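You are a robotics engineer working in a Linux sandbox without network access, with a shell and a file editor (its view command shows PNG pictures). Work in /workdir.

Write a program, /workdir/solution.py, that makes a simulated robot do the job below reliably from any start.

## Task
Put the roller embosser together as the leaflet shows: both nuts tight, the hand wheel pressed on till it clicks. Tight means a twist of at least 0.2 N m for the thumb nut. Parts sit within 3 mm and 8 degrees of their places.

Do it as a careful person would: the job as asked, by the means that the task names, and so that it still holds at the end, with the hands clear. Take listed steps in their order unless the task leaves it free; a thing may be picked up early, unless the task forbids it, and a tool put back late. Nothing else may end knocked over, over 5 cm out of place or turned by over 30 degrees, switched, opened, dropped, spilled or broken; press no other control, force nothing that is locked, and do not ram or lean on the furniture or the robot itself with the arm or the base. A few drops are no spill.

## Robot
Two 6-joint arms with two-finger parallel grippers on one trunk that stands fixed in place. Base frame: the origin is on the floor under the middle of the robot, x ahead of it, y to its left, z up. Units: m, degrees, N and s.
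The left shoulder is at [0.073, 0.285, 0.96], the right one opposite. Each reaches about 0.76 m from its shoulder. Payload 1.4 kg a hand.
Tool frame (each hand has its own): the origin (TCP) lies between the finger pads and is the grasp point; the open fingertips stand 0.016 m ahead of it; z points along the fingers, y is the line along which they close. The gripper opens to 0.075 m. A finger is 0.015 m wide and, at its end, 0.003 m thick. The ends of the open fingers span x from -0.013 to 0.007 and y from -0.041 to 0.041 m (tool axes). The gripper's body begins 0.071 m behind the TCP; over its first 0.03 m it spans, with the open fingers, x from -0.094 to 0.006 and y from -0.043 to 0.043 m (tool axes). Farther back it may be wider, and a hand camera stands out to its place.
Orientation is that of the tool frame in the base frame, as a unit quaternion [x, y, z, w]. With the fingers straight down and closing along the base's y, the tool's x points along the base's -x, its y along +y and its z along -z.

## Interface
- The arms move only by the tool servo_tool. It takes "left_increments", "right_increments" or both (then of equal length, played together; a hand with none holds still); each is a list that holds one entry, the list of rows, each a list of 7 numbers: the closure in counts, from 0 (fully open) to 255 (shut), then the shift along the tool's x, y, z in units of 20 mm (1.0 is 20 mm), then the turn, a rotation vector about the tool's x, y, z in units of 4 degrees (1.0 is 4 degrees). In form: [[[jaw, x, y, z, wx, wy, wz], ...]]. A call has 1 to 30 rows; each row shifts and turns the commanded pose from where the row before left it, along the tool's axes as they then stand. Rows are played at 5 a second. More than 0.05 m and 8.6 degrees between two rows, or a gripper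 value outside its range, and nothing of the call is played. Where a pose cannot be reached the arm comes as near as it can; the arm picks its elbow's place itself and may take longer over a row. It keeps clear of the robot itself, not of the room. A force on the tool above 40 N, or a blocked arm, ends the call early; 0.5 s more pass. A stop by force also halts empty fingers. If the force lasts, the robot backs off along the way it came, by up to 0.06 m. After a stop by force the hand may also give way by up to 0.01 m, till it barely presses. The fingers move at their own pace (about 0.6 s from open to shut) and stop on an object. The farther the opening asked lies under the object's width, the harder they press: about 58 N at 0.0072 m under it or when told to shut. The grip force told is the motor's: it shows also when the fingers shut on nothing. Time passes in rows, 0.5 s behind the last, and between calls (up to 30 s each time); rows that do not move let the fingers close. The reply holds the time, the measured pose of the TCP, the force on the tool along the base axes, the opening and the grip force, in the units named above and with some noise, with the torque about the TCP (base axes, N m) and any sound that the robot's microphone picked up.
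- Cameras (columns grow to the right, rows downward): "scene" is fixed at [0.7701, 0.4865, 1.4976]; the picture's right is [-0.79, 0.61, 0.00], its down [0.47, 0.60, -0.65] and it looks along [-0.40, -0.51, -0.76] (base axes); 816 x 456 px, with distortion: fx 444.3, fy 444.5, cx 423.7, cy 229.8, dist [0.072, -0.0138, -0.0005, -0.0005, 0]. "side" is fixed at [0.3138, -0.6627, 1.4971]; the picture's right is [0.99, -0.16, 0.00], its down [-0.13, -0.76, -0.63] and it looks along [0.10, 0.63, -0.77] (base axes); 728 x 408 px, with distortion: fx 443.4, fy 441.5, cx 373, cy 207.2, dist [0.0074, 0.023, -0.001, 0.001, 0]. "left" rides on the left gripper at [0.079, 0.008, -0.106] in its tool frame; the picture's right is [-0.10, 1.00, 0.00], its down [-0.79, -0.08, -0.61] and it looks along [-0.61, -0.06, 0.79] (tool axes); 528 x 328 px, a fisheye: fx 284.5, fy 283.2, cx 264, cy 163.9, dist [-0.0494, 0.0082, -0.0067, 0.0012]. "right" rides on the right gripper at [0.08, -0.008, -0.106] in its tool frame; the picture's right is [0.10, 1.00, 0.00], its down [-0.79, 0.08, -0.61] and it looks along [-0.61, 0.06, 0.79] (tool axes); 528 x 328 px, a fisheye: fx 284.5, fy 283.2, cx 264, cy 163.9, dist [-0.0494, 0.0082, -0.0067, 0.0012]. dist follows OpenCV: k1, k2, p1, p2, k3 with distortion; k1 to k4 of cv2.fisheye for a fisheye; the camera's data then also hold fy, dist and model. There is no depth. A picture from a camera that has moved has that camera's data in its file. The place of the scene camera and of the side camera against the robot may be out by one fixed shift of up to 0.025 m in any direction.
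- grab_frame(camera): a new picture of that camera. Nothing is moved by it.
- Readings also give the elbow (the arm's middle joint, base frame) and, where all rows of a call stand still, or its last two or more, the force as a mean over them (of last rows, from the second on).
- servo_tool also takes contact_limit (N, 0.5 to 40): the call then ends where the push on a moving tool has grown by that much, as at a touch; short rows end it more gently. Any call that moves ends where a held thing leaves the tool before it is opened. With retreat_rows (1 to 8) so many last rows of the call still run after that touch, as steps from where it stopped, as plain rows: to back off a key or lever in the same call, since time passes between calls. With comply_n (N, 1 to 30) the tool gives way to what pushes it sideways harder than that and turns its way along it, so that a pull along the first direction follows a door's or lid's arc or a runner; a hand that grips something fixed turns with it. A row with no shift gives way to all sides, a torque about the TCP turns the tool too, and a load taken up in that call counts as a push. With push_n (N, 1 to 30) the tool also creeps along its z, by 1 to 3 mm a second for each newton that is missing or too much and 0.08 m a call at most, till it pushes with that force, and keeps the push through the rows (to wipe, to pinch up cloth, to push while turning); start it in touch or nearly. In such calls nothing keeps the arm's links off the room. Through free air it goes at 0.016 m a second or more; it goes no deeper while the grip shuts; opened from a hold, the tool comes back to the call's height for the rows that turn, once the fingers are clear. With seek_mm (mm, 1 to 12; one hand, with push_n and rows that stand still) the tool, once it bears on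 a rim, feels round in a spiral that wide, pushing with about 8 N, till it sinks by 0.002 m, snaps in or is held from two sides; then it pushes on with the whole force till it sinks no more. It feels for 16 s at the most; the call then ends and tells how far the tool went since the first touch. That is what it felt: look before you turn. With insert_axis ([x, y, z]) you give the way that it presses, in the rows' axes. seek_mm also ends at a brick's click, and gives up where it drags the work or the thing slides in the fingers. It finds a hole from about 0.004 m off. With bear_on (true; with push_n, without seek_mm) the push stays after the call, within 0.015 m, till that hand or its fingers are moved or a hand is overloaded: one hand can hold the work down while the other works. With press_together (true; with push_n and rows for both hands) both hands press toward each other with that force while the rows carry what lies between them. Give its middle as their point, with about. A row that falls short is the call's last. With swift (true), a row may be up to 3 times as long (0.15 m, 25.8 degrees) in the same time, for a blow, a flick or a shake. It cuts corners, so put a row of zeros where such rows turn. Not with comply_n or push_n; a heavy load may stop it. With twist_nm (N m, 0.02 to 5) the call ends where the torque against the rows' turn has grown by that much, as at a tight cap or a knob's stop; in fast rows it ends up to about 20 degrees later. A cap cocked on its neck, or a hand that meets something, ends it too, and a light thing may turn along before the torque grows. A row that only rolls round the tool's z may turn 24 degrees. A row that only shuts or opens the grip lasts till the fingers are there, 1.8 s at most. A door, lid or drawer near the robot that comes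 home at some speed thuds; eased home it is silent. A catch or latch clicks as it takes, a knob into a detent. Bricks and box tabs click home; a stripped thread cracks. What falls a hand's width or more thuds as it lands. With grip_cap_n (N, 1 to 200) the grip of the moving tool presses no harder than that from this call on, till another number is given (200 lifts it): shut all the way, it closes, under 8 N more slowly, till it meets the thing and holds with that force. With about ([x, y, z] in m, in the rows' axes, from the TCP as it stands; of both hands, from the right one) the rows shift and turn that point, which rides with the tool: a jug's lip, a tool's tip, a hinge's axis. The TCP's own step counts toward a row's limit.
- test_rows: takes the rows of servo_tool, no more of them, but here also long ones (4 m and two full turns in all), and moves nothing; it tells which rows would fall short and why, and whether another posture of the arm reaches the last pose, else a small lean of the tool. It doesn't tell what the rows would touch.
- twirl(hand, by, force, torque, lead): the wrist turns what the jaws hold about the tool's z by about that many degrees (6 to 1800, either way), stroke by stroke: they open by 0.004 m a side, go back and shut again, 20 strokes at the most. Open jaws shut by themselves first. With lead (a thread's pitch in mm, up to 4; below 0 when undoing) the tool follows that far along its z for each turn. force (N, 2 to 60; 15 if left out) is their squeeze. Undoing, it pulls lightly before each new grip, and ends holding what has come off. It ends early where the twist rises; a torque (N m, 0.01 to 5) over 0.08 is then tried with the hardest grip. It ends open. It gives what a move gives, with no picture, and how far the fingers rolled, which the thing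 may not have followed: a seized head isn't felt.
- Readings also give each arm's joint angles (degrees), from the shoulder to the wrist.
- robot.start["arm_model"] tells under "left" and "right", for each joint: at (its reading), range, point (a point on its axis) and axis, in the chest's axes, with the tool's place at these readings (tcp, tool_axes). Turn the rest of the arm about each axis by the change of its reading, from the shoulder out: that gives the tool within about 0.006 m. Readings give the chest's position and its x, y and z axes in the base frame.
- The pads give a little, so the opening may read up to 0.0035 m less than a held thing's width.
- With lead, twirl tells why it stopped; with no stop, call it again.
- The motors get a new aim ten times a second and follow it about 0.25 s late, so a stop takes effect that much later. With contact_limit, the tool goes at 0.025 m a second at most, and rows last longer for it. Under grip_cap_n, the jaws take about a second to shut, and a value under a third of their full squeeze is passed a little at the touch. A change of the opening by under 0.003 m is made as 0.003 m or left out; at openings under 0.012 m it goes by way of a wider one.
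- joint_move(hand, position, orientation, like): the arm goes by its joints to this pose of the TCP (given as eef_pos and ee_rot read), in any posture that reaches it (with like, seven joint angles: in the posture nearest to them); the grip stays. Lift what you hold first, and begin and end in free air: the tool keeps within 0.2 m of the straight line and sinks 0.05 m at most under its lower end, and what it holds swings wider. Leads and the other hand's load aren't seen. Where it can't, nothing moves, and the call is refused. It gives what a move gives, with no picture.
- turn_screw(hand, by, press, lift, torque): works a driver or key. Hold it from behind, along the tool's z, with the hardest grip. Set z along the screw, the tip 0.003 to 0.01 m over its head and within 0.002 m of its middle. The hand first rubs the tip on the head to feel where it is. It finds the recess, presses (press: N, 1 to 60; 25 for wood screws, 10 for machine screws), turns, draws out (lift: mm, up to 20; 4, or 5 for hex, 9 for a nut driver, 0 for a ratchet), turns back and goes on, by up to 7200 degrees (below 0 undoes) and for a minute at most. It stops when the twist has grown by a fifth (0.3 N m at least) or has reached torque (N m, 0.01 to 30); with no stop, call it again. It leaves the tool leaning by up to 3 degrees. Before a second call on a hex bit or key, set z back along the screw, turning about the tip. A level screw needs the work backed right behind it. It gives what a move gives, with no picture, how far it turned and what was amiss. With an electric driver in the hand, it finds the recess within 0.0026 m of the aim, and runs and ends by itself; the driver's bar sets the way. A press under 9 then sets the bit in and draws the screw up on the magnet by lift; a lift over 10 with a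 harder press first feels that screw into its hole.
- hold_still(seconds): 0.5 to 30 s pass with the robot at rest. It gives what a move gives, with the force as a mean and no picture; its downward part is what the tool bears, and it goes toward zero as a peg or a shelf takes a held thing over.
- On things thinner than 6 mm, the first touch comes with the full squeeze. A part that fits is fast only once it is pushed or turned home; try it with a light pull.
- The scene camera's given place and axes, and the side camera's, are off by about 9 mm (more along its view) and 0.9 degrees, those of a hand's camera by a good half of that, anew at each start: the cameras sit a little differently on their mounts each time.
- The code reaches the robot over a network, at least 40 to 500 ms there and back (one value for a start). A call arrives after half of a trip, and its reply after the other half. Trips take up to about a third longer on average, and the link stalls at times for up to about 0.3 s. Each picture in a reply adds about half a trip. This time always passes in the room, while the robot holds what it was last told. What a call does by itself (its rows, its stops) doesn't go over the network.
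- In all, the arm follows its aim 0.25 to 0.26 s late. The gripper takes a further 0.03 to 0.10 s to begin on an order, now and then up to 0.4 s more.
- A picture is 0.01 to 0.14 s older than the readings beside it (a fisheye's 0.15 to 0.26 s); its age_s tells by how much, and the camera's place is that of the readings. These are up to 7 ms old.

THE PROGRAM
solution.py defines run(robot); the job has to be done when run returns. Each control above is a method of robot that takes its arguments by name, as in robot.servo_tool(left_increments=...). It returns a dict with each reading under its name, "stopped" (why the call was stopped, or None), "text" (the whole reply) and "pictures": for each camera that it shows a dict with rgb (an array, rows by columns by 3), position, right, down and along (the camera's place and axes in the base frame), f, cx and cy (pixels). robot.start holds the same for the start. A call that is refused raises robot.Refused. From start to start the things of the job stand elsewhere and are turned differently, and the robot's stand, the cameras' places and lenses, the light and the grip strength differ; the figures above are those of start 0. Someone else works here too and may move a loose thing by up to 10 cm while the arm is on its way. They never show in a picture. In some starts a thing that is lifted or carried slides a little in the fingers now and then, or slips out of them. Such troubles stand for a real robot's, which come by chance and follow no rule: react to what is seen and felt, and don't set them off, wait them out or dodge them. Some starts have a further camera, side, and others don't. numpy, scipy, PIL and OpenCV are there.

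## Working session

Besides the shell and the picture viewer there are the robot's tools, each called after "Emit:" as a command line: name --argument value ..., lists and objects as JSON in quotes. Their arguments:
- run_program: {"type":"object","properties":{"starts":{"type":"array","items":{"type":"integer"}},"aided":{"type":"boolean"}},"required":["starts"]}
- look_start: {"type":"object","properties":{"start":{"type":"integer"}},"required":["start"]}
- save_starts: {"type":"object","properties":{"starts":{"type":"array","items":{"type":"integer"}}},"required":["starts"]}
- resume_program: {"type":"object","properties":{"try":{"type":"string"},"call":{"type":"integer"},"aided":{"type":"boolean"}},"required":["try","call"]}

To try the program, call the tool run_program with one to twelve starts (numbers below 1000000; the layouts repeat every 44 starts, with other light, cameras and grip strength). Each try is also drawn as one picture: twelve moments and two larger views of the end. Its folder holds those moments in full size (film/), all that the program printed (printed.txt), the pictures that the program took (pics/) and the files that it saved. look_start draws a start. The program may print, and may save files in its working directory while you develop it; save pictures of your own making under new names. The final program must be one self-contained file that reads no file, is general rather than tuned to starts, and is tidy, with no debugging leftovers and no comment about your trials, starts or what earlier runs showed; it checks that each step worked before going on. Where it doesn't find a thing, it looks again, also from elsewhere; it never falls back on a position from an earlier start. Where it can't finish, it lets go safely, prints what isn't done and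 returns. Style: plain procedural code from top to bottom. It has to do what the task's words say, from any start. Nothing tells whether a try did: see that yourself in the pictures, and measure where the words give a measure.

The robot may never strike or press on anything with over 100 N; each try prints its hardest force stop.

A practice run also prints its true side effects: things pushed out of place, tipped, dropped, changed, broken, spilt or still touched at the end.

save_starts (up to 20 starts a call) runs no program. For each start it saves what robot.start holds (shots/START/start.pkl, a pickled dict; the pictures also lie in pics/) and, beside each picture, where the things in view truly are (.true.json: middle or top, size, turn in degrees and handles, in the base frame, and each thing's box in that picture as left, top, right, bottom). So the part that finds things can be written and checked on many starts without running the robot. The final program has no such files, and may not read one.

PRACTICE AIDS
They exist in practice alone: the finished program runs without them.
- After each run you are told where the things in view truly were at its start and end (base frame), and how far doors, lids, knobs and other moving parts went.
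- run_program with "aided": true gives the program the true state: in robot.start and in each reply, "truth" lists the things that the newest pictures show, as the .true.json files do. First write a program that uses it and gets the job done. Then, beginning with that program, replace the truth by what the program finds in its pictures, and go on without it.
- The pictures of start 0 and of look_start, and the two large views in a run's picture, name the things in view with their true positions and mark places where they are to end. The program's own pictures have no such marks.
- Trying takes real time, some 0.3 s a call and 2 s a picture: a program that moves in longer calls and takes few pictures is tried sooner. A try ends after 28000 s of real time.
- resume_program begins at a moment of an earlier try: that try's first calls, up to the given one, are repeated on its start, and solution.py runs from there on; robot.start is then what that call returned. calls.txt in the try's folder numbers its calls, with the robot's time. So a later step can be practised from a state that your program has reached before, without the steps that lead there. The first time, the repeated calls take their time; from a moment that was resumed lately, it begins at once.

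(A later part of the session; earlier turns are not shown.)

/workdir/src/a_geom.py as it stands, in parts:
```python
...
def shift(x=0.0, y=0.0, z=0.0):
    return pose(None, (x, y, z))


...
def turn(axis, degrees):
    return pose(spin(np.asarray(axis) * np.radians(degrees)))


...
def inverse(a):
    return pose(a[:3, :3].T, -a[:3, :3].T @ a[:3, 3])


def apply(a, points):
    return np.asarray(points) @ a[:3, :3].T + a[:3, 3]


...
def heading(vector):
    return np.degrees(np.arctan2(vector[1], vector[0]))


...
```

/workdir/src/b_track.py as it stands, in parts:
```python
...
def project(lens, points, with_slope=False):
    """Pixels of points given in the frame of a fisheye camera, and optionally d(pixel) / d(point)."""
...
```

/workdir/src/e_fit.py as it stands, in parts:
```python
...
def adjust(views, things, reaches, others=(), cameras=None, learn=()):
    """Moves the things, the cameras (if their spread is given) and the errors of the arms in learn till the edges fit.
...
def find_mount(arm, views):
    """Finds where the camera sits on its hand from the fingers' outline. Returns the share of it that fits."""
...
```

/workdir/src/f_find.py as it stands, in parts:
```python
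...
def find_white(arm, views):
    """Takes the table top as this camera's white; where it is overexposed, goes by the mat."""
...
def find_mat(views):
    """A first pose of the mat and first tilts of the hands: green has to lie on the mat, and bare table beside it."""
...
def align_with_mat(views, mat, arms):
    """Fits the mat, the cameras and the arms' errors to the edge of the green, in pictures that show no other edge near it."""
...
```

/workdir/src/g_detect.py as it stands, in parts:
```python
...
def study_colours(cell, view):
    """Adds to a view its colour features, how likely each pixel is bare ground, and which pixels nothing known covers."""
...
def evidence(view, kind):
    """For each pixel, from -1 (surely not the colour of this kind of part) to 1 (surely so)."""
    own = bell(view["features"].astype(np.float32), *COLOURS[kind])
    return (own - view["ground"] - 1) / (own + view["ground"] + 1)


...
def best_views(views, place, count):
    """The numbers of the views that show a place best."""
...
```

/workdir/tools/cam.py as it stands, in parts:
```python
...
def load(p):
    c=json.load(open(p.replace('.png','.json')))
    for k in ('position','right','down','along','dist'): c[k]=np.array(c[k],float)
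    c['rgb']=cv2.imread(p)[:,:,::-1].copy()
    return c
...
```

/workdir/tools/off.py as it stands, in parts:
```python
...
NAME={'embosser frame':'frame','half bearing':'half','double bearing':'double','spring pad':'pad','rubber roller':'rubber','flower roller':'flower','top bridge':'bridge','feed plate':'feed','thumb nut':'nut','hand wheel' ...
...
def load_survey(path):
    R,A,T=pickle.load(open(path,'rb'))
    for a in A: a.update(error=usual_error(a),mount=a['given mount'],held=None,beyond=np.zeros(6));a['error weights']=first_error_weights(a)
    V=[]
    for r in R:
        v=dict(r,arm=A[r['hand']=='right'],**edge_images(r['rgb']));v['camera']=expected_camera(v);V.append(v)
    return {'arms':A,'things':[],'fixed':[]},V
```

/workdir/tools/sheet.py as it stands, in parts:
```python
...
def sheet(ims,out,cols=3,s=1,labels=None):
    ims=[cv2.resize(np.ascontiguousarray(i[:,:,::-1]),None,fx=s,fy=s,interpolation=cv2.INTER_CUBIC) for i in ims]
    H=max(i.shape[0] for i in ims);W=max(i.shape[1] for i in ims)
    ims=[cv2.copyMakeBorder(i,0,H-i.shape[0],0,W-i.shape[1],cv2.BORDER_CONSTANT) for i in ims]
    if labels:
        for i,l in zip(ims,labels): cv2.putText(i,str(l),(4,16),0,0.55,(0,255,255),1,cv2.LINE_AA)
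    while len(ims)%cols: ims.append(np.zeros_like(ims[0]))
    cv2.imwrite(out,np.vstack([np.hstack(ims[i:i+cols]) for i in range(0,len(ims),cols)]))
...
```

```bash
cd /workdir && cat src/f_find.py src/g_detect.py
```

```text
# ---------------------------------------------------------------- finding the mat

TABLE_GUESS = 0.75
CAMERA_SPREAD = spread_of(1.2 * MM, 0.3)


def on_plane(camera, lines, height):
    """Where a camera's sight lines meet a level plane."""
    lines = lines @ camera[:3, :3].T
    return camera[:3, 3] + lines * ((height - camera[2, 3]) / np.minimum(lines[:, 2], -0.02))[:, None]


def balanced(view):
    """The picture's colours as shares of the table top's."""
    return cv2.GaussianBlur(view["rgb"], (0, 0), 0.9) / view["arm"]["white"].astype(np.float32)


def looks_green(colours):
    red, green, blue = np.moveaxis(colours, -1, 0)
    return (green > 1.15 * red) & (red > 0.42 * green) & (blue < 1.05 * green) & (green > 0.13) & (green < 0.65)


def table_samples(view):
    """A grid of pixels that may show the table, with their colours."""
    rows, columns = view["rgb"].shape[:2]
    pixels = np.stack(np.meshgrid(np.arange(2, columns, 3), np.arange(2, rows, 3)), -1).reshape(-1, 2)
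    x, y, _ = on_plane(view["camera"], sight_lines(view["lens"], pixels), TABLE_GUESS).T
    pixels = pixels[(x > 0.08) & (x < 0.85) & (np.abs(y) < 0.75)]
    return pixels, cv2.GaussianBlur(view["rgb"], (0, 0), 1.0)[pixels[:, 1], pixels[:, 0]].astype(float)


def find_white(arm, views):
    """Takes the table top as this camera's white; where it is overexposed, goes by the mat."""
    colours = np.vstack([table_samples(view)[1] for view in views])
    least = colours.min(1)
    white = np.median(colours[(least > 0.45 * colours.max(1)) & (least > 0.5 * np.percentile(least, 95)) & (colours[:, 1] > 0.7 * colours[:, 0])], axis=0)
    green = looks_green(colours / white)
    if white.max() > 240 and green.sum() > 100:
        white = np.maximum(white, np.median(colours[green], axis=0) / (0.27, 0.40, 0.345))
    arm["white"] = white


def find_mat(views):
    """A first pose of the mat and first tilts of the hands: green has to lie on the mat, and bare table beside it."""
    rng, groups = np.random.default_rng(0), []
    for view in views:
        pixels, colours = table_samples(view)
        colours = colours / view["arm"]["white"]
        mask = cv2.morphologyEx(looks_green(balanced(view)).astype(np.uint8), cv2.MORPH_OPEN, np.ones((5, 5)))
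        green = mask[pixels[:, 1], pixels[:, 0]] > 0
        bare = (colours.min(1) > 0.65) & (colours.max(1) < 1.2 * colours.min(1))
        if green.sum() > 100:
            chosen = np.r_[rng.permutation(np.flatnonzero(green))[:900], rng.permutation(np.flatnonzero(bare))[:900]]
            groups.append((view, sight_lines(view["lens"], pixels[chosen]), np.where(green[chosen], 1.0, -0.5)))
    if not groups:
        return None
    arms = list({view["arm"]["hand"]: view["arm"] for view in views}.values())
    inner = (MAT_HALF - MAT_RIM / 2) * MM

    def misfit(values, softness):
        for k, arm in enumerate(arms):
            arm["error"] = usual_error(arm, values[4 + 3 * k:7 + 3 * k])
        found = [values[4:] / 0.05, [(values[2] - TABLE_GUESS) / 0.03]]
        for view, lines, signs in groups:
            points = (on_plane(expected_camera(view), lines, values[2]) - values[:3]) @ spin(values[3] * Z)
            wrong = np.maximum((np.abs(points[:, :2]) - inner).max(1) * np.sign(signs), 0) / softness
            found.append(np.abs(signs) * wrong / np.sqrt(1 + wrong ** 2))
        return np.concatenate(found)

    middle = np.vstack([on_plane(view["camera"], lines[signs > 0], TABLE_GUESS) for view, lines, signs in groups])
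    values = np.r_[np.percentile(middle[:, :2], (3, 97), axis=0).mean(0), TABLE_GUESS, np.zeros(1 + 3 * len(arms))]
    for softness in (0.04, 0.015, 0.006):
        values = least_squares(misfit, values, args=(softness,), x_scale=0.01, max_nfev=8, ftol=1e-3).x
    misfit(values, 1)
    for view in views:
        view["camera"] = expected_camera(view)
    return make_thing("mat", pose(spin(values[3] * Z), values[:3]), spread_of(0.03, (0.001, 0.001, 5)))


def align_with_mat(views, mat, arms):
    """Fits the mat, the cameras and the arms' errors to the edge of the green, in pictures that show no other edge near it."""
    plain = []
    for view in views:
        red = np.clip(balanced(view)[:, :, :1], 0.3, 0.7)
        plain.append(dict(view, **edge_images((255 * np.dstack([red] * 3)).astype(np.uint8))))
        search_camera(plain[-1], [mat], [], spread_of(4 * MM, 1.5))
    for arm in arms:
        arm["error"] = usual_error(arm)
    adjust(plain, [mat], (4, 7, 6, 5, 4, 3, 3), [], CAMERA_SPREAD, arms)
    for view, fitted in zip(views, plain):
        view["camera"] = fitted["camera"]


# ---------------------------------------------------------------- finding the parts

# Mean and scatter of log(red / green), log(blue / green) and log(brightness), with the table top as white.
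COLOURS = {"frame": ((0.62, 0.16, -0.05), (0.22, 0.09, 0.45)), "bridge": ((0.56, 0.15, 0.0), (0.2, 0.09, 0.4)),
           "pad": ((1.45, -0.15, -0.3), (0.33, 0.15, 0.7)), "half": ((0.16, -0.92, -0.3), (0.15, 0.3, 0.9)),
           "flower": ((0.19, -1.05, -0.1), (0.13, 0.32, 0.5)), "wheel": ((-1.3, -0.02, -0.6), (0.33, 0.12, 0.6)),
           "rubber": ((0.03, 0.0, -2.05), (0.14, 0.14, 0.45)), "double": ((0.02, -0.1, -0.5), (0.12, 0.14, 0.65)),
           "nut": ((-0.06, 0.09, 0.1), (0.08, 0.11, 0.5)), "feed": ((-0.04, 0.04, 0.3), (0.06, 0.07, 0.3)),
           "mat": ((-0.36, -0.16, -0.92), (0.09, 0.08, 0.32)), "wood": ((0.11, -0.3, -0.15), (0.07, 0.13, 0.3))}
# The ways a part can lie, each with the turn about the vertical after which it looks the same.
UPRIGHT, ON_SIDE, ON_END = np.eye(4), turn(Y, 90), turn(X, 90)
LIES = {"half": [(UPRIGHT, 180), (turn(X, 180), 180), (ON_SIDE, 360), (ON_END, 360)],
        "double": [(UPRIGHT, 180), (ON_SIDE, 180), (ON_END, 180)], "pad": [(UPRIGHT, 180), (ON_SIDE, 180), (ON_END, 180)],
        "nut": [(UPRIGHT, 1), (ON_END, 180)], "wheel": [(UPRIGHT, 180), (ON_SIDE, 1)],
        "frame": [(UPRIGHT, 360)], "rubber": [(UPRIGHT, 360)], "flower": [(UPRIGHT, 180)],
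        "bridge": [(UPRIGHT, 180)], "feed": [(UPRIGHT, 180)]}
GRID = np.stack(np.meshgrid(np.arange(-220, 301, 4), np.arange(-580, 561, 4), [0], indexing="ij"), -1)[:, :, 0] * MM


def beyond_mat(cell, points):
    """How far outside the mat's edge the points lie, along the mat's x and y."""
    return np.abs(apply(inverse(cell["mat"]["pose"]), points)[..., :2]) - MAT_HALF * MM


def ground_height(cell, points):
    return cell["mat"]["pose"][2, 3] - MAT_THICKNESS * MM * (beyond_mat(cell, points).max(-1) > 0)


def resting(cell, kind, where):
    """The pose moved up or down till the part's lowest corners are on the ground."""
    corners = apply(where, SHAPES[kind]["corners"])
    lowest = corners[:, 2].min()
    return shift(z=ground_height(cell, corners[corners[:, 2] < lowest + 1.5 * MM].mean(0)) - lowest) @ where


def bell(features, mean, scatter):
    return np.exp(-0.5 * np.square((features - np.float32(mean)) / np.float32(scatter)) @ np.ones(3, np.float32)) / np.float32(np.prod(scatter))


def study_colours(cell, view):
    """Adds to a view its colour features, how likely each pixel is bare ground, and which pixels nothing known covers."""
    logs = np.log(balanced(view) + 0.04)
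    features = np.dstack([logs[..., 0] - logs[..., 1], logs[..., 2] - logs[..., 1], logs.max(2)])
    rows, columns = logs.shape[:2]
    coarse = np.stack(np.meshgrid(np.arange(0.5, columns, 2), np.arange(0.5, rows, 2)), -1)
    view["rays"] = sight_lines(view["lens"], coarse)
    ground = on_plane(view["camera"], view["rays"], cell["mat"]["pose"][2, 3])
    outside = cv2.resize(beyond_mat(cell, ground).max(1).reshape(coarse.shape[:2]), (columns, rows))
    table, small = np.zeros(3, np.float32), features[::4, ::4]
    for scatter in ((0.08, 0.08, 0.35), (0.04, 0.05, 0.15)):
        weights = (bell(small, table, scatter) * (outside[::4, ::4] > 0))[:, :, None] + np.float32(1e-3)
        table = cv2.GaussianBlur(small * weights, (0, 0), 6) / cv2.GaussianBlur(weights, (0, 0), 6)[:, :, None]
    view["features"] = features.astype(np.float16)
    view["ground"] = ((outside > -3 * MM) * bell(features, cv2.resize(table, (columns, rows)), (0.035, 0.045, 0.11))
                      + (outside < 3 * MM) * bell(features, *COLOURS["mat"])
                      + np.where(np.abs(outside + 3 * MM) < 8 * MM, 1, 0.03) * bell(features, *COLOURS["wood"])).astype(np.float32)
    view["open"] = np.ones(coarse.shape[:2], np.float32)
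    cover(view, gripper_shape(view["opening"])["pieces"][:7], view["camera"] @ inverse(view["arm"]["mount"]), 0.2)


def cover(view, pieces, where, radius):
    """Marks the pixels that show these convex pieces."""
    camera = inverse(where) @ view["camera"]
    rays = view["rays"] @ camera[:3, :3].T
    near = np.flatnonzero(np.linalg.norm(np.cross(rays, camera[:3, 3]), axis=1) < radius + 2 * MM)
    view["open"].flat[near[blocked(pieces, camera[:3, 3] + rays[near], camera[:3, 3], 1.5 * MM)]] = 0


def evidence(view, kind):
    """For each pixel, from -1 (surely not the colour of this kind of part) to 1 (surely so)."""
    own = bell(view["features"].astype(np.float32), *COLOURS[kind])
    return (own - view["ground"] - 1) / (own + view["ground"] + 1)


def openness(view, pixels):
    return sample(view["open"], pixels / 2 - 0.25) * in_picture(view, pixels)


def from_above(cell, views, images, height):
    """What the images show on the grid, at a height over the ground, and how well each place is seen."""
    points = apply(cell["mat"]["pose"], GRID.reshape(-1, 3))
    points[:, 2] = ground_height(cell, points) + height
    total, weights = 0, 1e-9
    for view, image in zip(views, images):
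        local = apply(inverse(view["camera"]), points)
        pixels = project(view["lens"], local)
        weight = openness(view, pixels) * (0.3 / np.linalg.norm(local, axis=1)) ** 5
        total, weights = total + weight * sample(image, pixels), weights + weight
    return (total / (weights + 0.02)).reshape(GRID.shape[:2]).astype(np.float32), weights.reshape(GRID.shape[:2])


def orientations(kind):
    step = 15 if SHAPES[kind]["radius"] < 0.04 else 4
    return [turn(Z, yaw) @ lie for lie, period in LIES[kind] for yaw in range(0, period, step)]


def likely_places(cell, views, images, kind, count):
    """Places where a patch has the part's colour and outline from above, each with the orientations that suit it."""
    shape, turns = SHAPES[kind], orientations(kind)
    above = from_above(cell, views, images, {"double": 20, "wheel": 24, "rubber": 18, "flower": 18}.get(kind, 10) * MM)[0]
    half, scores = int(shape["radius"] / (4 * MM)) + 3, []
    skin = shape["skin"][np.abs(shape["skin"][:, 0]) < (0.05 if kind in ("rubber", "flower") else 1)]
    for where in turns:
        inside = np.zeros((2 * half + 1, 2 * half + 1), np.float32)
        inside[tuple((half + apply(where, skin)[:, :2] / (4 * MM)).round().astype(int).T)] = 1
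        around = cv2.dilate(inside, np.ones((5, 5))) - inside
        scores.append(cv2.filter2D(above, -1, inside / inside.sum() - 0.4 * around / around.sum()).astype(np.float16))
    scores = np.array(scores)
    best, places = scores.max(0).astype(float), []
    best[(GRID[..., 0] > 0.172) & (GRID[..., 1] > -0.36) & (GRID[..., 1] < 0.12)] = -9
    while len(places) < count and best.max() > -0.15:
        row, column = np.unravel_index(best.argmax(), best.shape)
        local = scores[:, row, column]
        suited = local > local.max() - (0.16 if shape["radius"] > 0.04 else 9)
        turned = pose(cell["mat"]["pose"][:3, :3])
        places.append((apply(cell["mat"]["pose"], GRID[row, column]), [turned @ where for where, keep in zip(turns, suited) if keep]))
        best[np.linalg.norm(GRID - GRID[row, column], axis=2) < max(0.022, 0.4 * shape["radius"])] = -9
    return places


def best_views(views, place, count):
    """The numbers of the views that show a place best."""
    marks = []
    for view in views:
        local = apply(inverse(view["camera"]), place + 0.015 * np.array([X + Z, Z - X, Y + Z, Z - Y, Z]))
        marks.append(openness(view, project(view["lens"], local)).mean() ** 2 / np.linalg.norm(local[-1]) ** 2)
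    return [k for k in np.argsort(marks)[::-1][:count] if marks[k] > 0.2 * max(marks)]


def rate_pose(view, field, image, kind, where, moves):
    """How well edges and colour bear out a part at this pose plus each of the moves, and how much of it is in view."""
    shape, in_camera = SHAPES[kind], inverse(view["camera"]) @ where
    eye, moves = inverse(in_camera)[:3, 3], moves @ view["camera"][:3, :3]
    edges = drawn_edges(view, in_camera, *outline(shape, eye), shape["step"])
    if edges["length"].sum() < 30:
        return np.zeros(len(moves)), np.zeros(len(moves)), 0.0
    edges = thinned(edges, 48 if shape["radius"] < 0.04 else 120)
    weights = openness(view, edges["pixels"]) / len(edges["pixels"])
    lines = agreement(field, edges["pixels"] + (moves @ edges["slope"].T)[:, :, None] * edges["normals"], edges["normals"]) @ weights
    facing = (shape["normals"] * unit(eye - shape["skin"])).sum(1).clip(0)
    if kind in ("rubber", "flower"):
        facing *= np.abs(shape["skin"][:, 0]) < 0.049
    chosen = np.searchsorted(np.cumsum(facing), spaced(0, facing.sum(), facing.sum() / 40))
    pixels, slope = project(view["lens"], apply(in_camera, shape["skin"][chosen]), True)
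    colour = sample(image, pixels + np.einsum("nij,mj->mni", slope, moves)) @ openness(view, pixels) / len(pixels)
    return lines, colour, weights.sum()


def leaning(cell, kind, place, turns):
    """The orientations, and those that the part takes where it hangs over the edge of the mat."""
    beyond = beyond_mat(cell, place)
    if abs(beyond.max()) > 0.024 or SHAPES[kind]["radius"] > 0.04:
        return turns
    outward = cell["mat"]["pose"][:3, beyond.argmax()]
    axis = np.cross(Z, outward * np.sign(outward @ (place - cell["mat"]["pose"][:3, 3])))
    return turns + [turn(axis, tilt) @ where for tilt in (20, 31, 43) for where in turns if abs(where[2, 1]) < 0.5]


def settle(cell, views, thing, others, reaches=(3, 3, 2)):
    """Fits a part that lies on the ground; a part that comes out nearly level is fitted again as level."""
    kind = thing["kind"]
    raised, tilted = kind in ("bridge", "feed"), kind == "bridge" or np.abs(thing["pose"][2, :3]).max() < np.cos(np.radians(1))
    for _ in range(2):
        thing["spread"] = spread_of((4 * MM, 4 * MM, (5 if raised else 0.8) * MM), (6, 6, 8) if tilted else (0.3, 0.3, 8))
        adjust(views, [thing], reaches, others)
        axis = np.abs(thing["pose"][2, :3]).argmax()
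        up = thing["pose"][:3, axis] * np.sign(thing["pose"][2, axis])
        if kind != "bridge" and angle_between(up, Z) < 7:
            thing["pose"], tilted = nudged(thing["pose"], np.r_[0, 0, 0, np.cross(up, Z)]), False
        if _ == 0 and not raised:
            thing["pose"] = resting(cell, kind, thing["pose"])


def fit_at(cell, views, images, kind, place, turns, others, reach=0.008):
    """The part near a place that suits the views best, with its mark, or None."""
    chosen = best_views(views, place, 3)
    if not chosen:
        return None
    views, images = [views[k] for k in chosen], [images[k] for k in chosen]
    nearness = min(np.linalg.norm(view["camera"][:3, 3] - place) for view in views)
    fields = [line_field(view, 1.6 if nearness > 0.22 else 2.2) for view in views]
    heights = {"bridge": (0, 4, 8, 12), "feed": (0, 8)}.get(kind, (0,))
    moves = np.stack(np.meshgrid(*[np.arange(-reach, reach + 1e-6, 2 * MM)] * 2, np.array(heights) * MM), -1).reshape(-1, 3)

    def rate(where, steps):
        lines, colour, seen = zip(*[rate_pose(*shown, kind, where, steps) for shown in zip(views, fields, images)])
        return sum(lines) / (sum(seen) + 0.1), sum(colour) / (sum(seen) + 0.1)

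    guesses, best = [], None
    for where in leaning(cell, kind, place, turns):
        where = resting(cell, kind, shift(*place) @ where)
        lines, colour = rate(where, moves)
        marks = lines + 0.25 * colour
        guesses.append((marks.max(), shift(*moves[marks.argmax()]) @ where))
    for _, where in sorted(guesses, key=lambda guess: -guess[0])[:5]:
        thing = make_thing(kind, where, spread_of((3 * MM, 3 * MM, 4 * MM), (9, 5, 2)))
        if kind == "bridge":
            thing["spread"] = spread_of((3 * MM, 3 * MM, 4 * MM), (10, 5, 2), where[:3, :3])
            search_thing(views, thing, others)
        settle(cell, views, thing, others)
        thing["colour"] = rate(thing["pose"], np.zeros((1, 3)))[1][0]
        thing["mark"] = thing["support"] + 0.25 * thing["colour"]
        if best is None or thing["mark"] > best["mark"]:
            best = thing
    return best


def overlap(a, b):
    """Whether two parts would be in each other's place."""
    return (distance_to(b["shape"]["pieces"], apply(inverse(b["pose"]) @ a["pose"], a["shape"]["skin"])) < 0).mean() > 0.04


def detect(cell, views, kind, count, others):
    """Up to so many parts of a kind, the best first. The others are parts already known."""
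    images, found = [evidence(view, kind) for view in views], []
    for place, turns in likely_places(cell, views, images, kind, 2 * count + 1):
        if not any(np.linalg.norm(thing["pose"][:2, 3] - place[:2]) < 0.8 * thing["shape"]["radius"] for thing in found):
            thing = fit_at(cell, views, images, kind, place, turns, others)
            if thing and thing["seen"] > 60 and not any(overlap(thing, other) for other in others):
                found.append(thing)
    kept = []
    for thing in sorted(found, key=lambda thing: -thing["mark"]):
        if not any(overlap(thing, other) for other in kept):
            kept.append(thing)
    return kept
```

```bash
cd /workdir && cat src/h_robot.py src/j_survey.py tools/lib.py tools/live.py tools/off.py scratch/t7.py solution.py
```

```text
# ---------------------------------------------------------------- moving the arms

def take_in(cell, reply):
    """Notes the readings of a reply. Returns whether the call ran to its end."""
    cell["reply"] = reply
    for arm in cell["arms"]:
        hand = arm["hand"]
        arm["read"] = pose(Rotation.from_quat(reply[hand + "_ee_rot"]).as_matrix(), reply[hand + "_eef_pos"])
        arm["opening"] = reply[hand + "_grip_width"]
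        if arm["held"]:
            arm["held"]["pose"] = tool_now(arm) @ arm["in hand"]
    return not reply.get("stopped")


def tool_now(arm):
    """Where the tool truly is: by the arm's error, and by what the newest picture showed beyond that."""
    return nudged(true_tool(arm, arm["read"]), arm["beyond"])


def reading_for(arm, tool):
    return tool_at(arm, read_joints(arm, nudged(tool, -arm["beyond"])))


def rows_through(arm, readings):
    steps = [inverse(a) @ b for a, b in zip([arm["aim"]] + readings, readings)]
    jaw = float(np.clip(255 * (1 - arm["asked"] / 0.075), 0, 255))
    return [[jaw] + (step[:3, 3] / 0.02).tolist() + (np.degrees(spin_of(step)) / 4).tolist() for step in steps]


def play(cell, paths, **options):
    """Commands arms through lists of poses, given as they are to read. Returns whether it ran to the end."""
    count = max(len(readings) for _, readings in paths)
    paths = [(arm, list(readings) + [readings[-1]] * (count - len(readings))) for arm, readings in paths]
    for first in range(0, count, 30):
        rows = {arm["hand"] + "_increments": [rows_through(arm, readings[first:first + 30])] for arm, readings in paths}
        finished = take_in(cell, cell["robot"].servo_tool(**rows, **options))
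        for arm, readings in paths:
            arm["aim"] = readings[first:first + 30][-1] if finished else arm["read"]
        if not finished:
            return False
    return True


def line(start, end, speed=0.1):
    """Poses a row apart on the straight way, at about that speed (m/s)."""
    distance, angle = apart(start, end)
    count = int(max(distance / (0.2 * speed), angle / 6)) + 1
    return [nudged(start, gap(start, end) * (k + 1) / count) for k in range(count)]


def move(cell, arm, tool, speed=0.1, rest=0, **options):
    readings = line(arm["aim"], reading_for(arm, tool), speed)
    return play(cell, [(arm, readings + readings[-1:] * rest)], **options)


def set_opening(cell, arm, opening, **options):
    arm["asked"] = opening
    return play(cell, [(arm, [arm["aim"]])], **options)


def take_view(cell, arm):
    reply = cell["robot"].grab_frame(camera=arm["hand"])
    return make_view(arm, reply["pictures"][arm["hand"]], arm["opening"])


def make_cell(robot):
    """The robot with its arms, the parts of the kit as far as they are known, and the fixed surroundings."""
    arms = [{"hand": hand, "held": None, "beyond": np.zeros(6)} for hand in ("left", "right")]
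    cell = {"robot": robot, "arms": arms, "things": [], "fixed": []}
    take_in(cell, robot.start)
    for arm in arms:
        swing_axis = robot.start["arm_model"][arm["hand"]]["point"][0]
        arm["shoulder"] = np.array([swing_axis[0], swing_axis[1], 0]) + robot.start["chest position"][2] * Z
        arm["error"], arm["error weights"] = usual_error(arm), first_error_weights(arm)
        arm["given mount"] = arm["mount"] = inverse(arm["read"]) @ given_pose(robot.start["pictures"][arm["hand"]])
        arm["aim"], arm["asked"] = arm["read"], arm["opening"]
    return cell


def through_joints(arm, waypoints):
    """Poses a row apart while the joints go through these sets of readings, slowly at both ends."""
    waypoints = np.vstack([joints_at(arm, arm["aim"]), waypoints])
    places = np.linspace(0, len(waypoints) - 1, 4 * len(waypoints) + 5)
    fine = np.transpose([np.interp(places, np.arange(len(waypoints)), joint) for joint in waypoints.T])
    tools = tool_at(arm, fine)
    rows = np.cumsum([0] + [max(distance / 0.044, angle / 7.6, 1e-6) for distance, angle in map(apart, tools[:-1], tools[1:])])
    paces = np.ones(int(rows[-1] + 2.2))
    paces[0] = paces[-1] = 0.4
    marks = np.cumsum(paces) / paces.sum() * rows[-1]
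    return list(tool_at(arm, np.transpose([np.interp(marks, rows, joint) for joint in fine.T])))


def needed_lift(cell, arm, tool):
    """By how much the tool has to be raised for it, and what it holds, to pass safely over everything near it."""
    points = gripper_shape(arm["asked"])["points"][::3]
    if arm["held"]:
        points = np.vstack([points, apply(arm["in hand"], arm["held"]["shape"]["points"][::8])])
    points = apply(tool, points)
    on_mat = apply(inverse(cell["mat"]["pose"]), points)
    floor = np.full(len(points), 0.035 if cell["things"] else 0.125)
    before_leaflet = (on_mat[:, 1] > -0.40) & (on_mat[:, 1] < 0.17)
    floor = np.maximum(floor, before_leaflet * np.minimum(2 * (on_mat[:, 0] - 0.158), 0.28))
    for thing in cell["things"]:
        if thing is not arm["held"]:
            corners = thing["shape"]["corners"]
            local = apply(inverse(thing["pose"]), points * (1, 1, 0) + thing["pose"][2, 3] * Z)
            near = np.linalg.norm(local - np.clip(local, corners.min(0), corners.max(0)), axis=1) < 0.035
            floor = np.maximum(floor, near * (apply(thing["pose"], corners)[:, 2].max() - cell["mat"]["pose"][2, 3] + 0.014))
    return max((floor - on_mat[:, 2]).max(), 0.0)


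def way_to(cell, arm, tool):
    """Poses a row apart: up as far as needed, over whatever lies between, and down to the tool pose."""
    start, end = joints_at(arm, tool_now(arm)), joints_at(arm, tool)
    tools = tool_at(arm, np.linspace(start, end, int(np.degrees(np.abs(end - start).max()) / 3.5) + 3))
    lifts = np.array([needed_lift(cell, arm, one) for one in tools])
    steps = np.abs(np.subtract.outer(np.arange(len(lifts)), np.arange(len(lifts))))
    lifts = (lifts - 0.012 * np.maximum(steps - 1, 0)).max(1)
    raised = [shift(z=lift) @ tools[0] for lift in np.arange(0.015, lifts[0], 0.015)]
    raised += [shift(z=lift) @ one for lift, one in zip(lifts, tools)]
    raised += [shift(z=lift) @ tool for lift in np.arange(0, lifts[-1] + 1e-6, 0.015)[::-1]]
    return through_joints(arm, within_limits(arm, np.array(raised)))


def within_limits(arm, tools):
    """The joint readings for these poses; a pose beyond the wrist's range is tipped about the fingertips."""
    highest = JOINT_HIGH[3] - max(joint_errors(arm["error"], np.radians([0, 30, 70, 80, 0, 0]))[3], 0) + np.radians(1)
    for _ in range(6):
        joints = read_joints(arm, tools)
        tips = np.maximum(joints[:, 3] - highest, 0) + np.maximum(JOINT_LOW[2] - np.radians(2) - joints[:, 2], 0) / 2
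        tools = np.array([nudged(one, np.r_[0, 0, 0, 0.6 * tip * np.sin(swing), -0.6 * tip * np.cos(swing), 0], apply(one, 0.016 * Z))
                          for one, tip, swing in zip(tools, np.minimum(tips, 0.3), joints[:, 0])])
    return np.clip(read_joints(arm, tools), JOINT_LOW - np.radians(3), JOINT_HIGH + np.radians(3))


def travel(cell, arm, tool, rest=1):
    readings = way_to(cell, arm, tool)
    arm["beyond"] = np.zeros(6)
    return play(cell, [(arm, readings + readings[-1:] * rest)])


def park_joints(arm):
    return np.radians([20 * np.sign(arm["shoulder"][1]), 0, 95, 76, 0, 0])


def park(cell, arm):
    tool = true_tool(arm, tool_at(arm, park_joints(arm)))
    if apart(tool_now(arm), tool)[0] > 0.02:
        travel(cell, arm, tool, 0)


def other_arm(cell, arm):
    return cell["arms"][arm is cell["arms"][0]]


def viewpoint(cell, arm, spot, distance, aside=0):
    """A tool pose from which the hand's camera sees the spot above the fingers, and what that pose costs."""
    ray = arm["mount"][:3, :3] @ unit(np.array([0, -0.3, 1]))
    headings, tilts = [grid.ravel() for grid in np.meshgrid(np.arange(-90, 91, 15), np.arange(-10, 51, 5))]
    rotations = Rotation.from_euler("ZY", np.c_[headings + heading(spot - arm["shoulder"]), -tilts], degrees=True).as_matrix() @ DOWN
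    tools = np.array([pose(rotation, spot - rotation @ (arm["mount"][:3, 3] + distance * ray)) for rotation in rotations])
    costs = np.abs(tilts + 10) + 0.4 * np.abs(headings - aside) + 30 * np.maximum(2 - joint_room(arm, tools), 0)
    costs += 3000 * np.maximum(0.16 - np.hypot(*(tools[:, :2, 3] - arm["shoulder"][:2]).T), 0)
    best = np.argsort(costs)[:12]
    lifts = np.array([needed_lift(cell, arm, tools[k]) for k in best])
    choice = np.argmin(costs[best] + 500 * lifts)
    return shift(z=lifts[choice]) @ tools[best[choice]], costs[best[choice]]


# ---------------------------------------------------------------- surveying the table

NEARLY_SHUT = 0.014
SURVEY_SPOTS = {"right": [(-40, -410), (110, -330), (-50, -250), (60, -170), (-40, -20)],
                "left": [(-50, 270), (140, 330), (80, 60), (-70, 90)]}


def first_views(cell):
    """The pictures of the start and one from each arm's resting place. They tell how the cameras sit and where the mat is."""
    views = [make_view(arm, cell["robot"].start["pictures"][arm["hand"]], arm["opening"]) for arm in cell["arms"]]
    ways = []
    for arm in cell["arms"]:
        arm["asked"] = NEARLY_SHUT
        way = through_joints(arm, park_joints(arm))
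        ways.append((arm, way + way[-1:]))
    play(cell, ways)
    return views + [take_view(cell, arm) for arm in cell["arms"]]


def tour(cell, arm, spots, aside=0):
    """Views of spots on the mat (mm)."""
    views = []
    park(cell, other_arm(cell, arm))
    for x, y in spots:
        travel(cell, arm, viewpoint(cell, arm, apply(cell["mat"]["pose"], (x * MM, y * MM, 0)), 0.29, aside)[0])
        views.append(take_view(cell, arm))
    return views
import glob,pickle,sys,os,time
def src(*names):
    g={}
    code=''.join(open(f).read() for f in sorted(glob.glob('/workdir/src/*.py')) if not names or os.path.basename(f)[0] in names)
    return code
# helpers for test programs that run on the robot
import sys; sys.path[:0]=['/workdir/tools']
from lib import *
exec(src())
np.set_printoptions(suppress=True,precision=2,linewidth=200)
U=np.array([1000]*3+[57.3]*3)
def raw(v): return dict(hand=v['arm']['hand'],rgb=v['rgb'],lens=v['lens'],read=v['read'],camera=v['camera'],opening=v['opening'],mount=v['arm']['mount'])
def state(cell,arm,tag=''):
    r=cell['reply'];h=arm['hand']
    print(tag,'lag',gap(arm['aim'],arm['read'])*U,'F',r.get(h+'_mean force',r[h+'_wrist_force']),'T',r[h+'_wrist_torque'],'w',arm['opening'],r['stopped'] or '')
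# offline helpers
import sys; sys.path[:0]=['/workdir/tools']
from lib import *
exec(src())
from sheet import sheet
from truth import things as truth_of
np.set_printoptions(suppress=True,precision=2,linewidth=200)
U=np.array([1000]*3+[57.3]*3)
NAME={'embosser frame':'frame','half bearing':'half','double bearing':'double','spring pad':'pad','rubber roller':'rubber','flower roller':'flower','top bridge':'bridge','feed plate':'feed','thumb nut':'nut','hand wheel':'wheel'}
def drawn(view,things,others=None,s=2,g=0.7):
    im=cv2.resize((255*(view['rgb']/255)**g).astype(np.uint8),None,fx=s,fy=s,interpolation=cv2.INTER_CUBIC)
    for t in things:
        e=edges_of(view,t,*visible_outline(view,t,things if others is None else others))
        for u in e['pixels']: cv2.circle(im,(int(((u[0]+.5)*s-.5)*16),int(((u[1]+.5)*s-.5)*16)),8,(0,255,255),-1,cv2.LINE_AA,4)
    return im
def load_survey(path):
    R,A,T=pickle.load(open(path,'rb'))
    for a in A: a.update(error=usual_error(a),mount=a['given mount'],held=None,beyond=np.zeros(6));a['error weights']=first_error_weights(a)
    V=[]
    for r in R:
        v=dict(r,arm=A[r['hand']=='right'],**edge_images(r['rgb']));v['camera']=expected_camera(v);V.append(v)
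    return {'arms':A,'things':[],'fixed':[]},V
import sys; sys.path[:0]=['/workdir/tools']
from off import *
for s in map(int,sys.argv[1:]):
    cell,V=load_survey(glob.glob(f'/workdir/runs/*_start{s}/views.pkl')[0]);t0=time.time()
    for a in cell['arms']:
        mine=[v for v in V if v['arm'] is a];find_mount(a,mine[:4]);find_white(a,mine)
    cell['mat']=mat=find_mat(V);align_with_mat(V,mat,cell['arms'])
    adjust(V,[mat],(2,2,2),[],CAMERA_SPREAD)
    for v in V: study_colours(cell,v)
    t1=time.time();T=truth_of(s)
    w=[t for t in T if t['name']=='hand wheel'][0];M=shift(*w['centre'])@turn(Z,w['yaw']+180)@shift(-.026,.19,-.024);C=M@inverse(mat['pose'])
    out=[];things=[]
    for kind,n in COUNTS.items():
        F=detect(cell,V,kind,n,things);o=kind+':'
        for i,f in enumerate(F):
            c=apply(C@f['pose'],{'frame':(0,0,.056),'rubber':(.0095,0,0)}.get(kind,(0,0,0)))
            t=min((t for t in T if NAME.get(t['name'])==kind),key=lambda t:np.linalg.norm(c-t['centre']));d=np.linalg.norm(c-t['centre'])*1000
            tilt=angle_between(f['pose'][:3,2],Z);dt=abs(tilt-t['tilt'])
            if kind in('rubber','flower','wheel'): dt=0
            if kind=='frame': dt=abs((heading(f['pose'][:3,0])-t['yaw']+180)%360-180)
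            if kind in('double','pad','nut'): dt=min(dt,abs(180-tilt-t['tilt']))
            bad=d>5 or dt>8
            if i<n: o+=f" {f['support']:.2f}/{f['colour']:.1f}"+(f"!!({d:.0f},{tilt:.0f}|{t['tilt']})" if bad else '')
            elif i==n: o+=f" [{f['support']:.2f}/{f['colour']:.1f}{'' if d>10 else ' TRUE'}]"
        if len(F)<n: o+=' !!MISSING'
        out.append(o);things+=F[:n]
        for f in F[:n]:
            for v in V: cover(v,f['shape']['pieces'],f['pose'],f['shape']['radius'])
        if kind=='frame' and F:
            F[0]['spread']=spread_of((.004,.004,.0005),(.01,.01,3));mat['spread']=spread_of((.004,.004,.001),(.001,.001,2));adjust(V,[mat,F[0]],(3,2,2),F[:1],CAMERA_SPREAD)
    print(s,f"{t1-t0:.0f}+{time.time()-t1:.0f}s mat {mat['support']:.2f}",' '.join(out),flush=True)
    sheet([drawn(v,things,s=1.5) for v in V[7:]],f'/workdir/scratch/d{s}.png',2)
import sys; sys.path.insert(0,'/workdir/tools')
from live import *
def run(robot):
    cell=make_cell(robot);V=first_views(cell)
    for a in cell['arms']:
        mine=[v for v in V if v['arm'] is a];find_mount(a,mine);find_white(a,mine)
    cell['mat']=find_mat(V)
    for a in cell['arms']: V+=tour(cell,a,SURVEY_SPOTS[a['hand']])
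    pickle.dump(([raw(v) for v in V],[{k:a[k] for k in('hand','shoulder','given mount')} for a in cell['arms']],robot.start['truth']),open('views.pkl','wb'))
    print(cell['mat']['pose'][:3,3])
```

View /workdir/start0/pics/000_scene.png

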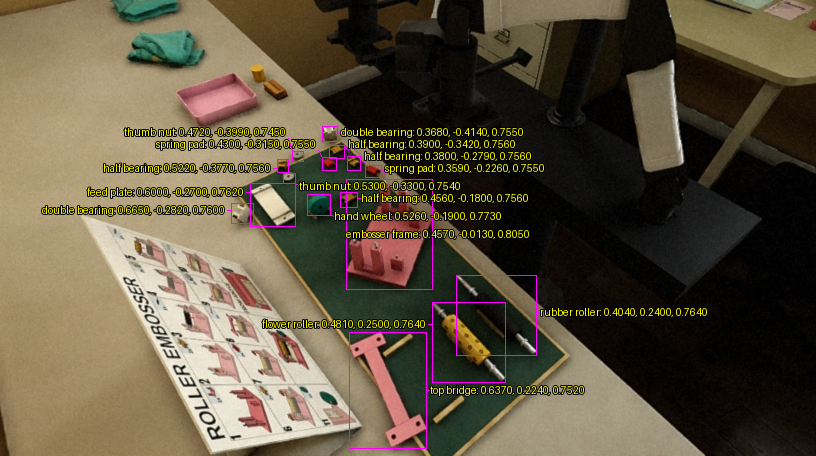

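```bash
cd /workdir && cat tools/truth.py tools/sheet.py && ls shots/32 shots/32/pics && python3 -c "
import json
d=json.load(open('shots/32/pics/000_scene.true.json'))
for t in (d if isinstance(d,list) else d['things']): print({k:v for k,v in t.items() if k!='box'})
" ; ls runs | tail -30; ls scratch
```

```text
import json,glob,sys
def things(s):
    out=[]
    for f in sorted(glob.glob(f'/workdir/shots/{s}/pics/*.true.json')):
        for t in json.load(open(f))['things']:
            if not any(o['name']==t['name'] and o['centre']==t['centre'] for o in out): out.append(t)
    return out
if __name__=='__main__':
    for s in map(int,sys.argv[1:]):
        print('==',s)
        for t in sorted(things(s),key=lambda t:t['name']):
            print('  ',t['name'],t['centre'],t['size'],t['yaw'],t['tilt'],t['foot_top_z'],{k:v for k,v in t.items() if k not in('name','centre','size','yaw','tilt','foot_top_z','box')})
import pickle,sys,cv2,numpy as np
def sheet(ims,out,cols=3,s=1,labels=None):
    ims=[cv2.resize(np.ascontiguousarray(i[:,:,::-1]),None,fx=s,fy=s,interpolation=cv2.INTER_CUBIC) for i in ims]
    H=max(i.shape[0] for i in ims);W=max(i.shape[1] for i in ims)
    ims=[cv2.copyMakeBorder(i,0,H-i.shape[0],0,W-i.shape[1],cv2.BORDER_CONSTANT) for i in ims]
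    if labels:
        for i,l in zip(ims,labels): cv2.putText(i,str(l),(4,16),0,0.55,(0,255,255),1,cv2.LINE_AA)
    while len(ims)%cols: ims.append(np.zeros_like(ims[0]))
    cv2.imwrite(out,np.vstack([np.hstack(ims[i:i+cols]) for i in range(0,len(ims),cols)]))
if __name__=='__main__':
    S=pickle.load(open(sys.argv[1]+'/shots.pkl','rb')); idx=eval(sys.argv[2]); s=float(sys.argv[3]) if len(sys.argv)>3 else 1
    sheet([S[i]['cam']['rgb'] for i in idx],sys.argv[4] if len(sys.argv)>4 else '/workdir/scratch/a.png',max(1,int(3/s)),s,[f"{i} {S[i]['tag']}" for i in idx])
shots/32:
pics
start.pkl

shots/32/pics:
000_left.json
000_left.png
000_left.true.json
000_right.json
000_right.png
000_right.true.json
000_scene.json
000_scene.png
000_scene.true.json
000_side.json
000_side.png
000_side.true.json
{'name': 'embosser frame', 'centre': [0.353, 0.16, 0.805], 'size': [0.188, 0.125, 0.111], 'yaw': -90.0, 'tilt': 0, 'foot_top_z': [0.749, 0.86]}
{'name': 'half bearing', 'centre': [0.219, -0.142, 0.756], 'size': [0.019, 0.032, 0.014], 'yaw': -126.0, 'tilt': 0, 'foot_top_z': [0.749, 0.763]}
{'name': 'double bearing', 'centre': [0.314, 0.01, 0.764], 'size': [0.019, 0.032, 0.03], 'yaw': -115.0, 'tilt': 0, 'foot_top_z': [0.749, 0.779]}
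{'name': 'half bearing', 'centre': [0.24, -0.192, 0.756], 'size': [0.019, 0.032, 0.014], 'yaw': -90.0, 'tilt': 180, 'foot_top_z': [0.749, 0.763]}
{'name': 'spring pad', 'centre': [0.354, -0.165, 0.755], 'size': [0.019, 0.032, 0.012], 'yaw': -3.0, 'tilt': 0, 'foot_top_z': [0.749, 0.761]}
{'name': 'half bearing', 'centre': [0.239, -0.226, 0.756], 'size': [0.019, 0.032, 0.014], 'yaw': 92.0, 'tilt': 0, 'foot_top_z': [0.749, 0.763]}
{'name': 'double bearing', 'centre': [0.369, -0.257, 0.755], 'size': [0.019, 0.032, 0.03], 'yaw': -115.0, 'tilt': 0, 'foot_top_z': [0.74, 0.77]}
{'name': 'half bearing', 'centre': [0.306, -0.03, 0.756], 'size': [0.019, 0.032, 0.014], 'yaw': -90.0, 'tilt': 180, 'foot_top_z': [0.749, 0.763]}
{'name': 'spring pad', 'centre': [0.43, -0.217, 0.755], 'size': [0.019, 0.032, 0.012], 'yaw': 112.0, 'tilt': 0, 'foot_top_z': [0.749, 0.761]}
{'name': 'rubber roller', 'centre': [0.254, 0.39, 0.764], 'size': [0.03, 0.03, 0.203], 'yaw': 0.0, 'tilt': 90, 'foot_top_z': [0.748, 0.78]}
{'name': 'flower roller', 'centre': [0.331, 0.4, 0.764], 'size': [0.03, 0.03, 0.184], 'yaw': -180.0, 'tilt': 90, 'foot_top_z': [0.748, 0.78]}
{'name': 'top bridge', 'centre': [0.451, 0.424, 0.752], 'size': [0.184, 0.06, 0.006], 'yaw': 49.0, 'tilt': 0, 'foot_top_z': [0.749, 0.755]}
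{'name': 'feed plate', 'centre': [0.45, -0.12, 0.762], 'size': [0.132, 0.044, 0.011], 'yaw': -90.0, 'tilt': 0, 'foot_top_z': [0.757, 0.768]}
{'name': 'thumb nut', 'centre': [0.287, -0.082, 0.754], 'size': [0.026, 0.026, 0.01], 'yaw': -113.0, 'tilt': 0, 'foot_top_z': [0.749, 0.759]}
{'name': 'thumb nut', 'centre': [0.3, -0.26, 0.745], 'size': [0.026, 0.026, 0.01], 'yaw': -12.0, 'tilt': 0, 'foot_top_z': [0.74, 0.75]}
{'name': 'hand wheel', 'centre': [0.376, -0.04, 0.773], 'size': [0.048, 0.048, 0.014], 'yaw': -180.0, 'tilt': 90, 'foot_top_z': [0.748, 0.798]}
002_start1
005_start19
006_start0
007_start0
008_start10
008_start14
008_start16
008_start20
008_start26
008_start28
009_start19
010_start32
011_start32
012_start1
012_start12
012_start16
012_start19
012_start26
012_start28
012_start3
012_start32
012_start37
012_start39
012_start6
012_start9
a.png
b.png
ba.py
ba2.py
ba3.pkl
ba3.py
cal.pkl
cal.py
cal10.pkl
cal14.pkl
cal16.pkl
cal2.py
cal20.pkl
cal26.pkl
cal28.pkl
cal3.py
cams.pkl
col.pkl
col.py
d1.png
d12.png
d16.png
d19.png
d26.png
d28.png
d3.png
d6.png
d9.png
fing.pkl
fing.py
fing2.py
gam.py
k2.py
k3.py
kin.py
m0.png
m1.png
m2.png
m3.png
rect.py
t1.py
t2.py
t3.py
t4.py
t5.py
t6.py
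t7.py
t8.py
```

```bash
cd /workdir && export OMP_NUM_THREADS=1 OPENBLAS_NUM_THREADS=1 && cat > scratch/t9.py <<'E'
import sys; sys.path[:0]=['/workdir/tools']
from off import *
P={};Ms=[]
for s in range(44):
    T=truth_of(s);w=[t for t in T if t['name']=='hand wheel'][0];M=shift(*w['centre'])@turn(Z,w['yaw']+180)@shift(-.026,.19,-.024)
    f=[t for t in T if t['name']=='embosser frame'][0]
    Ms.append((s,*M[:2,3]*1000,heading(M[:3,0]),*apply(inverse(M),f['centre'])[:2]*1000,f['yaw']))
    for t in T:
        if t['name'] in NAME: P.setdefault(NAME[t['name']],[]).append(apply(inverse(M),t['centre'])[:2]*1000)
for k,p in P.items(): print(k,len(p),np.min(p,0).round(),np.max(p,0).round())
print(' | '.join('%d: %.0f %.0f %.0f f %.0f %.0f %.0f'%m for m in Ms))
E
python3 scratch/t9.py; python3 scratch/t7.py 32 37 39
```

```text
frame 44 [-81. -61.] [50. 57.]
half 176 [-145. -439.] [ 103. -179.]
double 88 [-185. -491.] [165. 102.]
pad 88 [-145. -445.] [ 121. -226.]
rubber 44 [-99. 239.] [-91. 241.]
flower 44 [-23. 249.] [-15. 251.]
bridge 44 [ 71. 139.] [164. 347.]
feed 44 [  99. -271.] [ 101. -269.]
nut 88 [-138. -442.] [ 133. -226.]
wheel 44 [  26. -190.] [  26. -190.]
0: 500 0 0 f -43 -13 -145 | 1: 541 60 -0 f -81 42 -174 | 2: 468 6 -1 f -25 -14 -23 | 3: 550 -48 0 f -57 2 129 | 4: 450 100 0 f 42 15 -167 | 5: 450 100 0 f 45 -9 -90 | 6: 451 28 -3 f 34 -54 19 | 7: 453 55 -1 f -59 -46 -6 | 8: 450 -50 0 f -16 -1 36 | 9: 515 12 -0 f 12 -61 89 | 10: 537 114 1 f -63 -42 -77 | 11: 450 50 0 f -34 -46 -173 | 12: 550 70 -1 f 42 -51 -80 | 13: 448 -42 1 f -58 21 179 | 14: 418 128 -3 f -58 -20 -159 | 15: 450 100 0 f -74 -43 111 | 16: 350 50 0 f 3 -9 140 | 17: 394 16 -2 f 48 -50 0 | 18: 403 124 2 f -51 -32 -79 | 19: 350 100 0 f -38 -29 82 | 20: 340 8 0 f 23 -54 86 | 21: 350 100 0 f -25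 -39 -99 | 22: 400 150 0 f -56 -47 26 | 23: 450 100 0 f -45 -48 -100 | 24: 452 -45 -0 f 42 18 141 | 25: 350 0 -0 f 47 -57 -2 | 26: 442 102 0 f -47 -27 111 | 27: 350 50 0 f -67 -4 174 | 28: 550 -50 0 f -65 -28 9 | 29: 520 109 1 f -74 -34 37 | 30: 444 66 1 f -59 2 -120 | 31: 535 25 -0 f 50 57 165 | 32: 350 150 0 f 3 10 -90 | 33: 419 27 -1 f -68 -9 35 | 34: 492 19 1 f 36 -48 19 | 35: 503 65 -0 f -44 16 -20 | 36: 416 140 -1 f -58 -23 -10 | 37: 509 119 1 f -20 -45 -161 | 38: 400 0 0 f -65 22 -23 | 39: 550 100 0 f -15 -15 -124 | 40: 436 107 1 f -57 26 -87 | 41: 400 100 -0 f -19 -44 151 | 42: 400 50 0 f 43 26 -62 | 43: 450 0 0 f -62 -15 83
32 3+11s mat 0.90 frame: 0.49/0.8 bridge: 0.72/0.8 rubber: 0.43/0.8 [0.24/0.7] flower: 0.46/0.6 feed: 0.71/1.0 wheel: 0.67/0.8 [0.22/-0.1] pad: 0.60/0.7 0.60/0.6 half: 0.59/0.6 0.48/0.5 0.46/0.6 0.48/0.2 double: 0.55/0.9 0.28/0.3!!(19,82|0) [0.14/0.7] nut: 0.84/0.7 0.77/0.6 [0.31/0.6]
37 3+10s mat 0.92 frame: 0.52/0.8 bridge: 0.65/0.9 rubber: 0.40/0.8 [0.18/0.4] flower: 0.39/0.7 feed: 0.66/0.8 wheel: 0.66/0.6 [0.21/-0.0] pad: 0.60/0.7 0.63/0.5 half: 0.57/0.6 0.60/0.5 0.55/0.5 0.51/0.7 double: 0.30/0.5!!(858,90|0) 0.24/0.3!!(20,90|0) [0.12/0.2] nut: 0.87/0.4 0.78/0.6 [0.34/0.4]
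39 3+9s mat 0.89 frame: 0.51/0.7 bridge: 0.71/0.8 rubber: 0.41/0.8 [0.11/0.6] flower: 0.42/0.8 feed: 0.59/0.8 wheel: 0.54/0.6 [0.23/-0.0] pad: 0.56/0.6 0.49/0.7 half: 0.52/0.4 0.46/0.5 0.44/0.5 0.41/0.4 double: 0.20/0.5!!(498,90|20) 0.17/0.3!!(602,0|20) [0.18/0.2] nut: 0.74/0.5 0.30/0.8!!(657,90|0) [0.35/0.6]
```

```bash
cd /workdir && export OMP_NUM_THREADS=1 OPENBLAS_NUM_THREADS=1 && cat > scratch/t10.py <<'E'
import sys; sys.path[:0]=['/workdir/tools']
from off import *
ims=[];lab=[]
for s in map(int,sys.argv[1:]):
    cell,V=load_survey(glob.glob(f'/workdir/runs/*_start{s}/views.pkl')[0])
    for a in cell['arms']:
        mine=[v for v in V if v['arm'] is a];find_mount(a,mine[:4]);find_white(a,mine)
    cell['mat']=mat=find_mat(V);align_with_mat(V,mat,cell['arms']);adjust(V,[mat],(2,2,2),[],CAMERA_SPREAD)
    for v in V: study_colours(cell,v)
    T=truth_of(s)
    w=[t for t in T if t['name']=='hand wheel'][0];M=shift(*w['centre'])@turn(Z,w['yaw']+180)@shift(-.026,.19,-.024);C=mat['pose']@inverse(M)
    for t in T:
        if NAME.get(t['name'])=='double':
            c=apply(C,t['centre']);K=best_views(V,c,3)
            for k in (K*3)[:2]:
                v=V[k];u=project(v['lens'],apply(inverse(v['camera']),c[None]))[0]
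                a=cv2.getRectSubPix(v['rgb'],(70,70),tuple(map(float,u)));e=cv2.getRectSubPix(((evidence(v,'double')+1)*127*cv2.resize(v['open'],v['rgb'].shape[1::-1])).astype(np.uint8),(70,70),tuple(map(float,u)))
                ims+=[a,np.dstack([e]*3)];lab+=[f'{s} v{k}','']
sheet(ims,'/workdir/scratch/a.png',8,2.4,lab)
E
python3 scratch/t10.py 32 37 39 3 12 28
```

```text
(no output)
```

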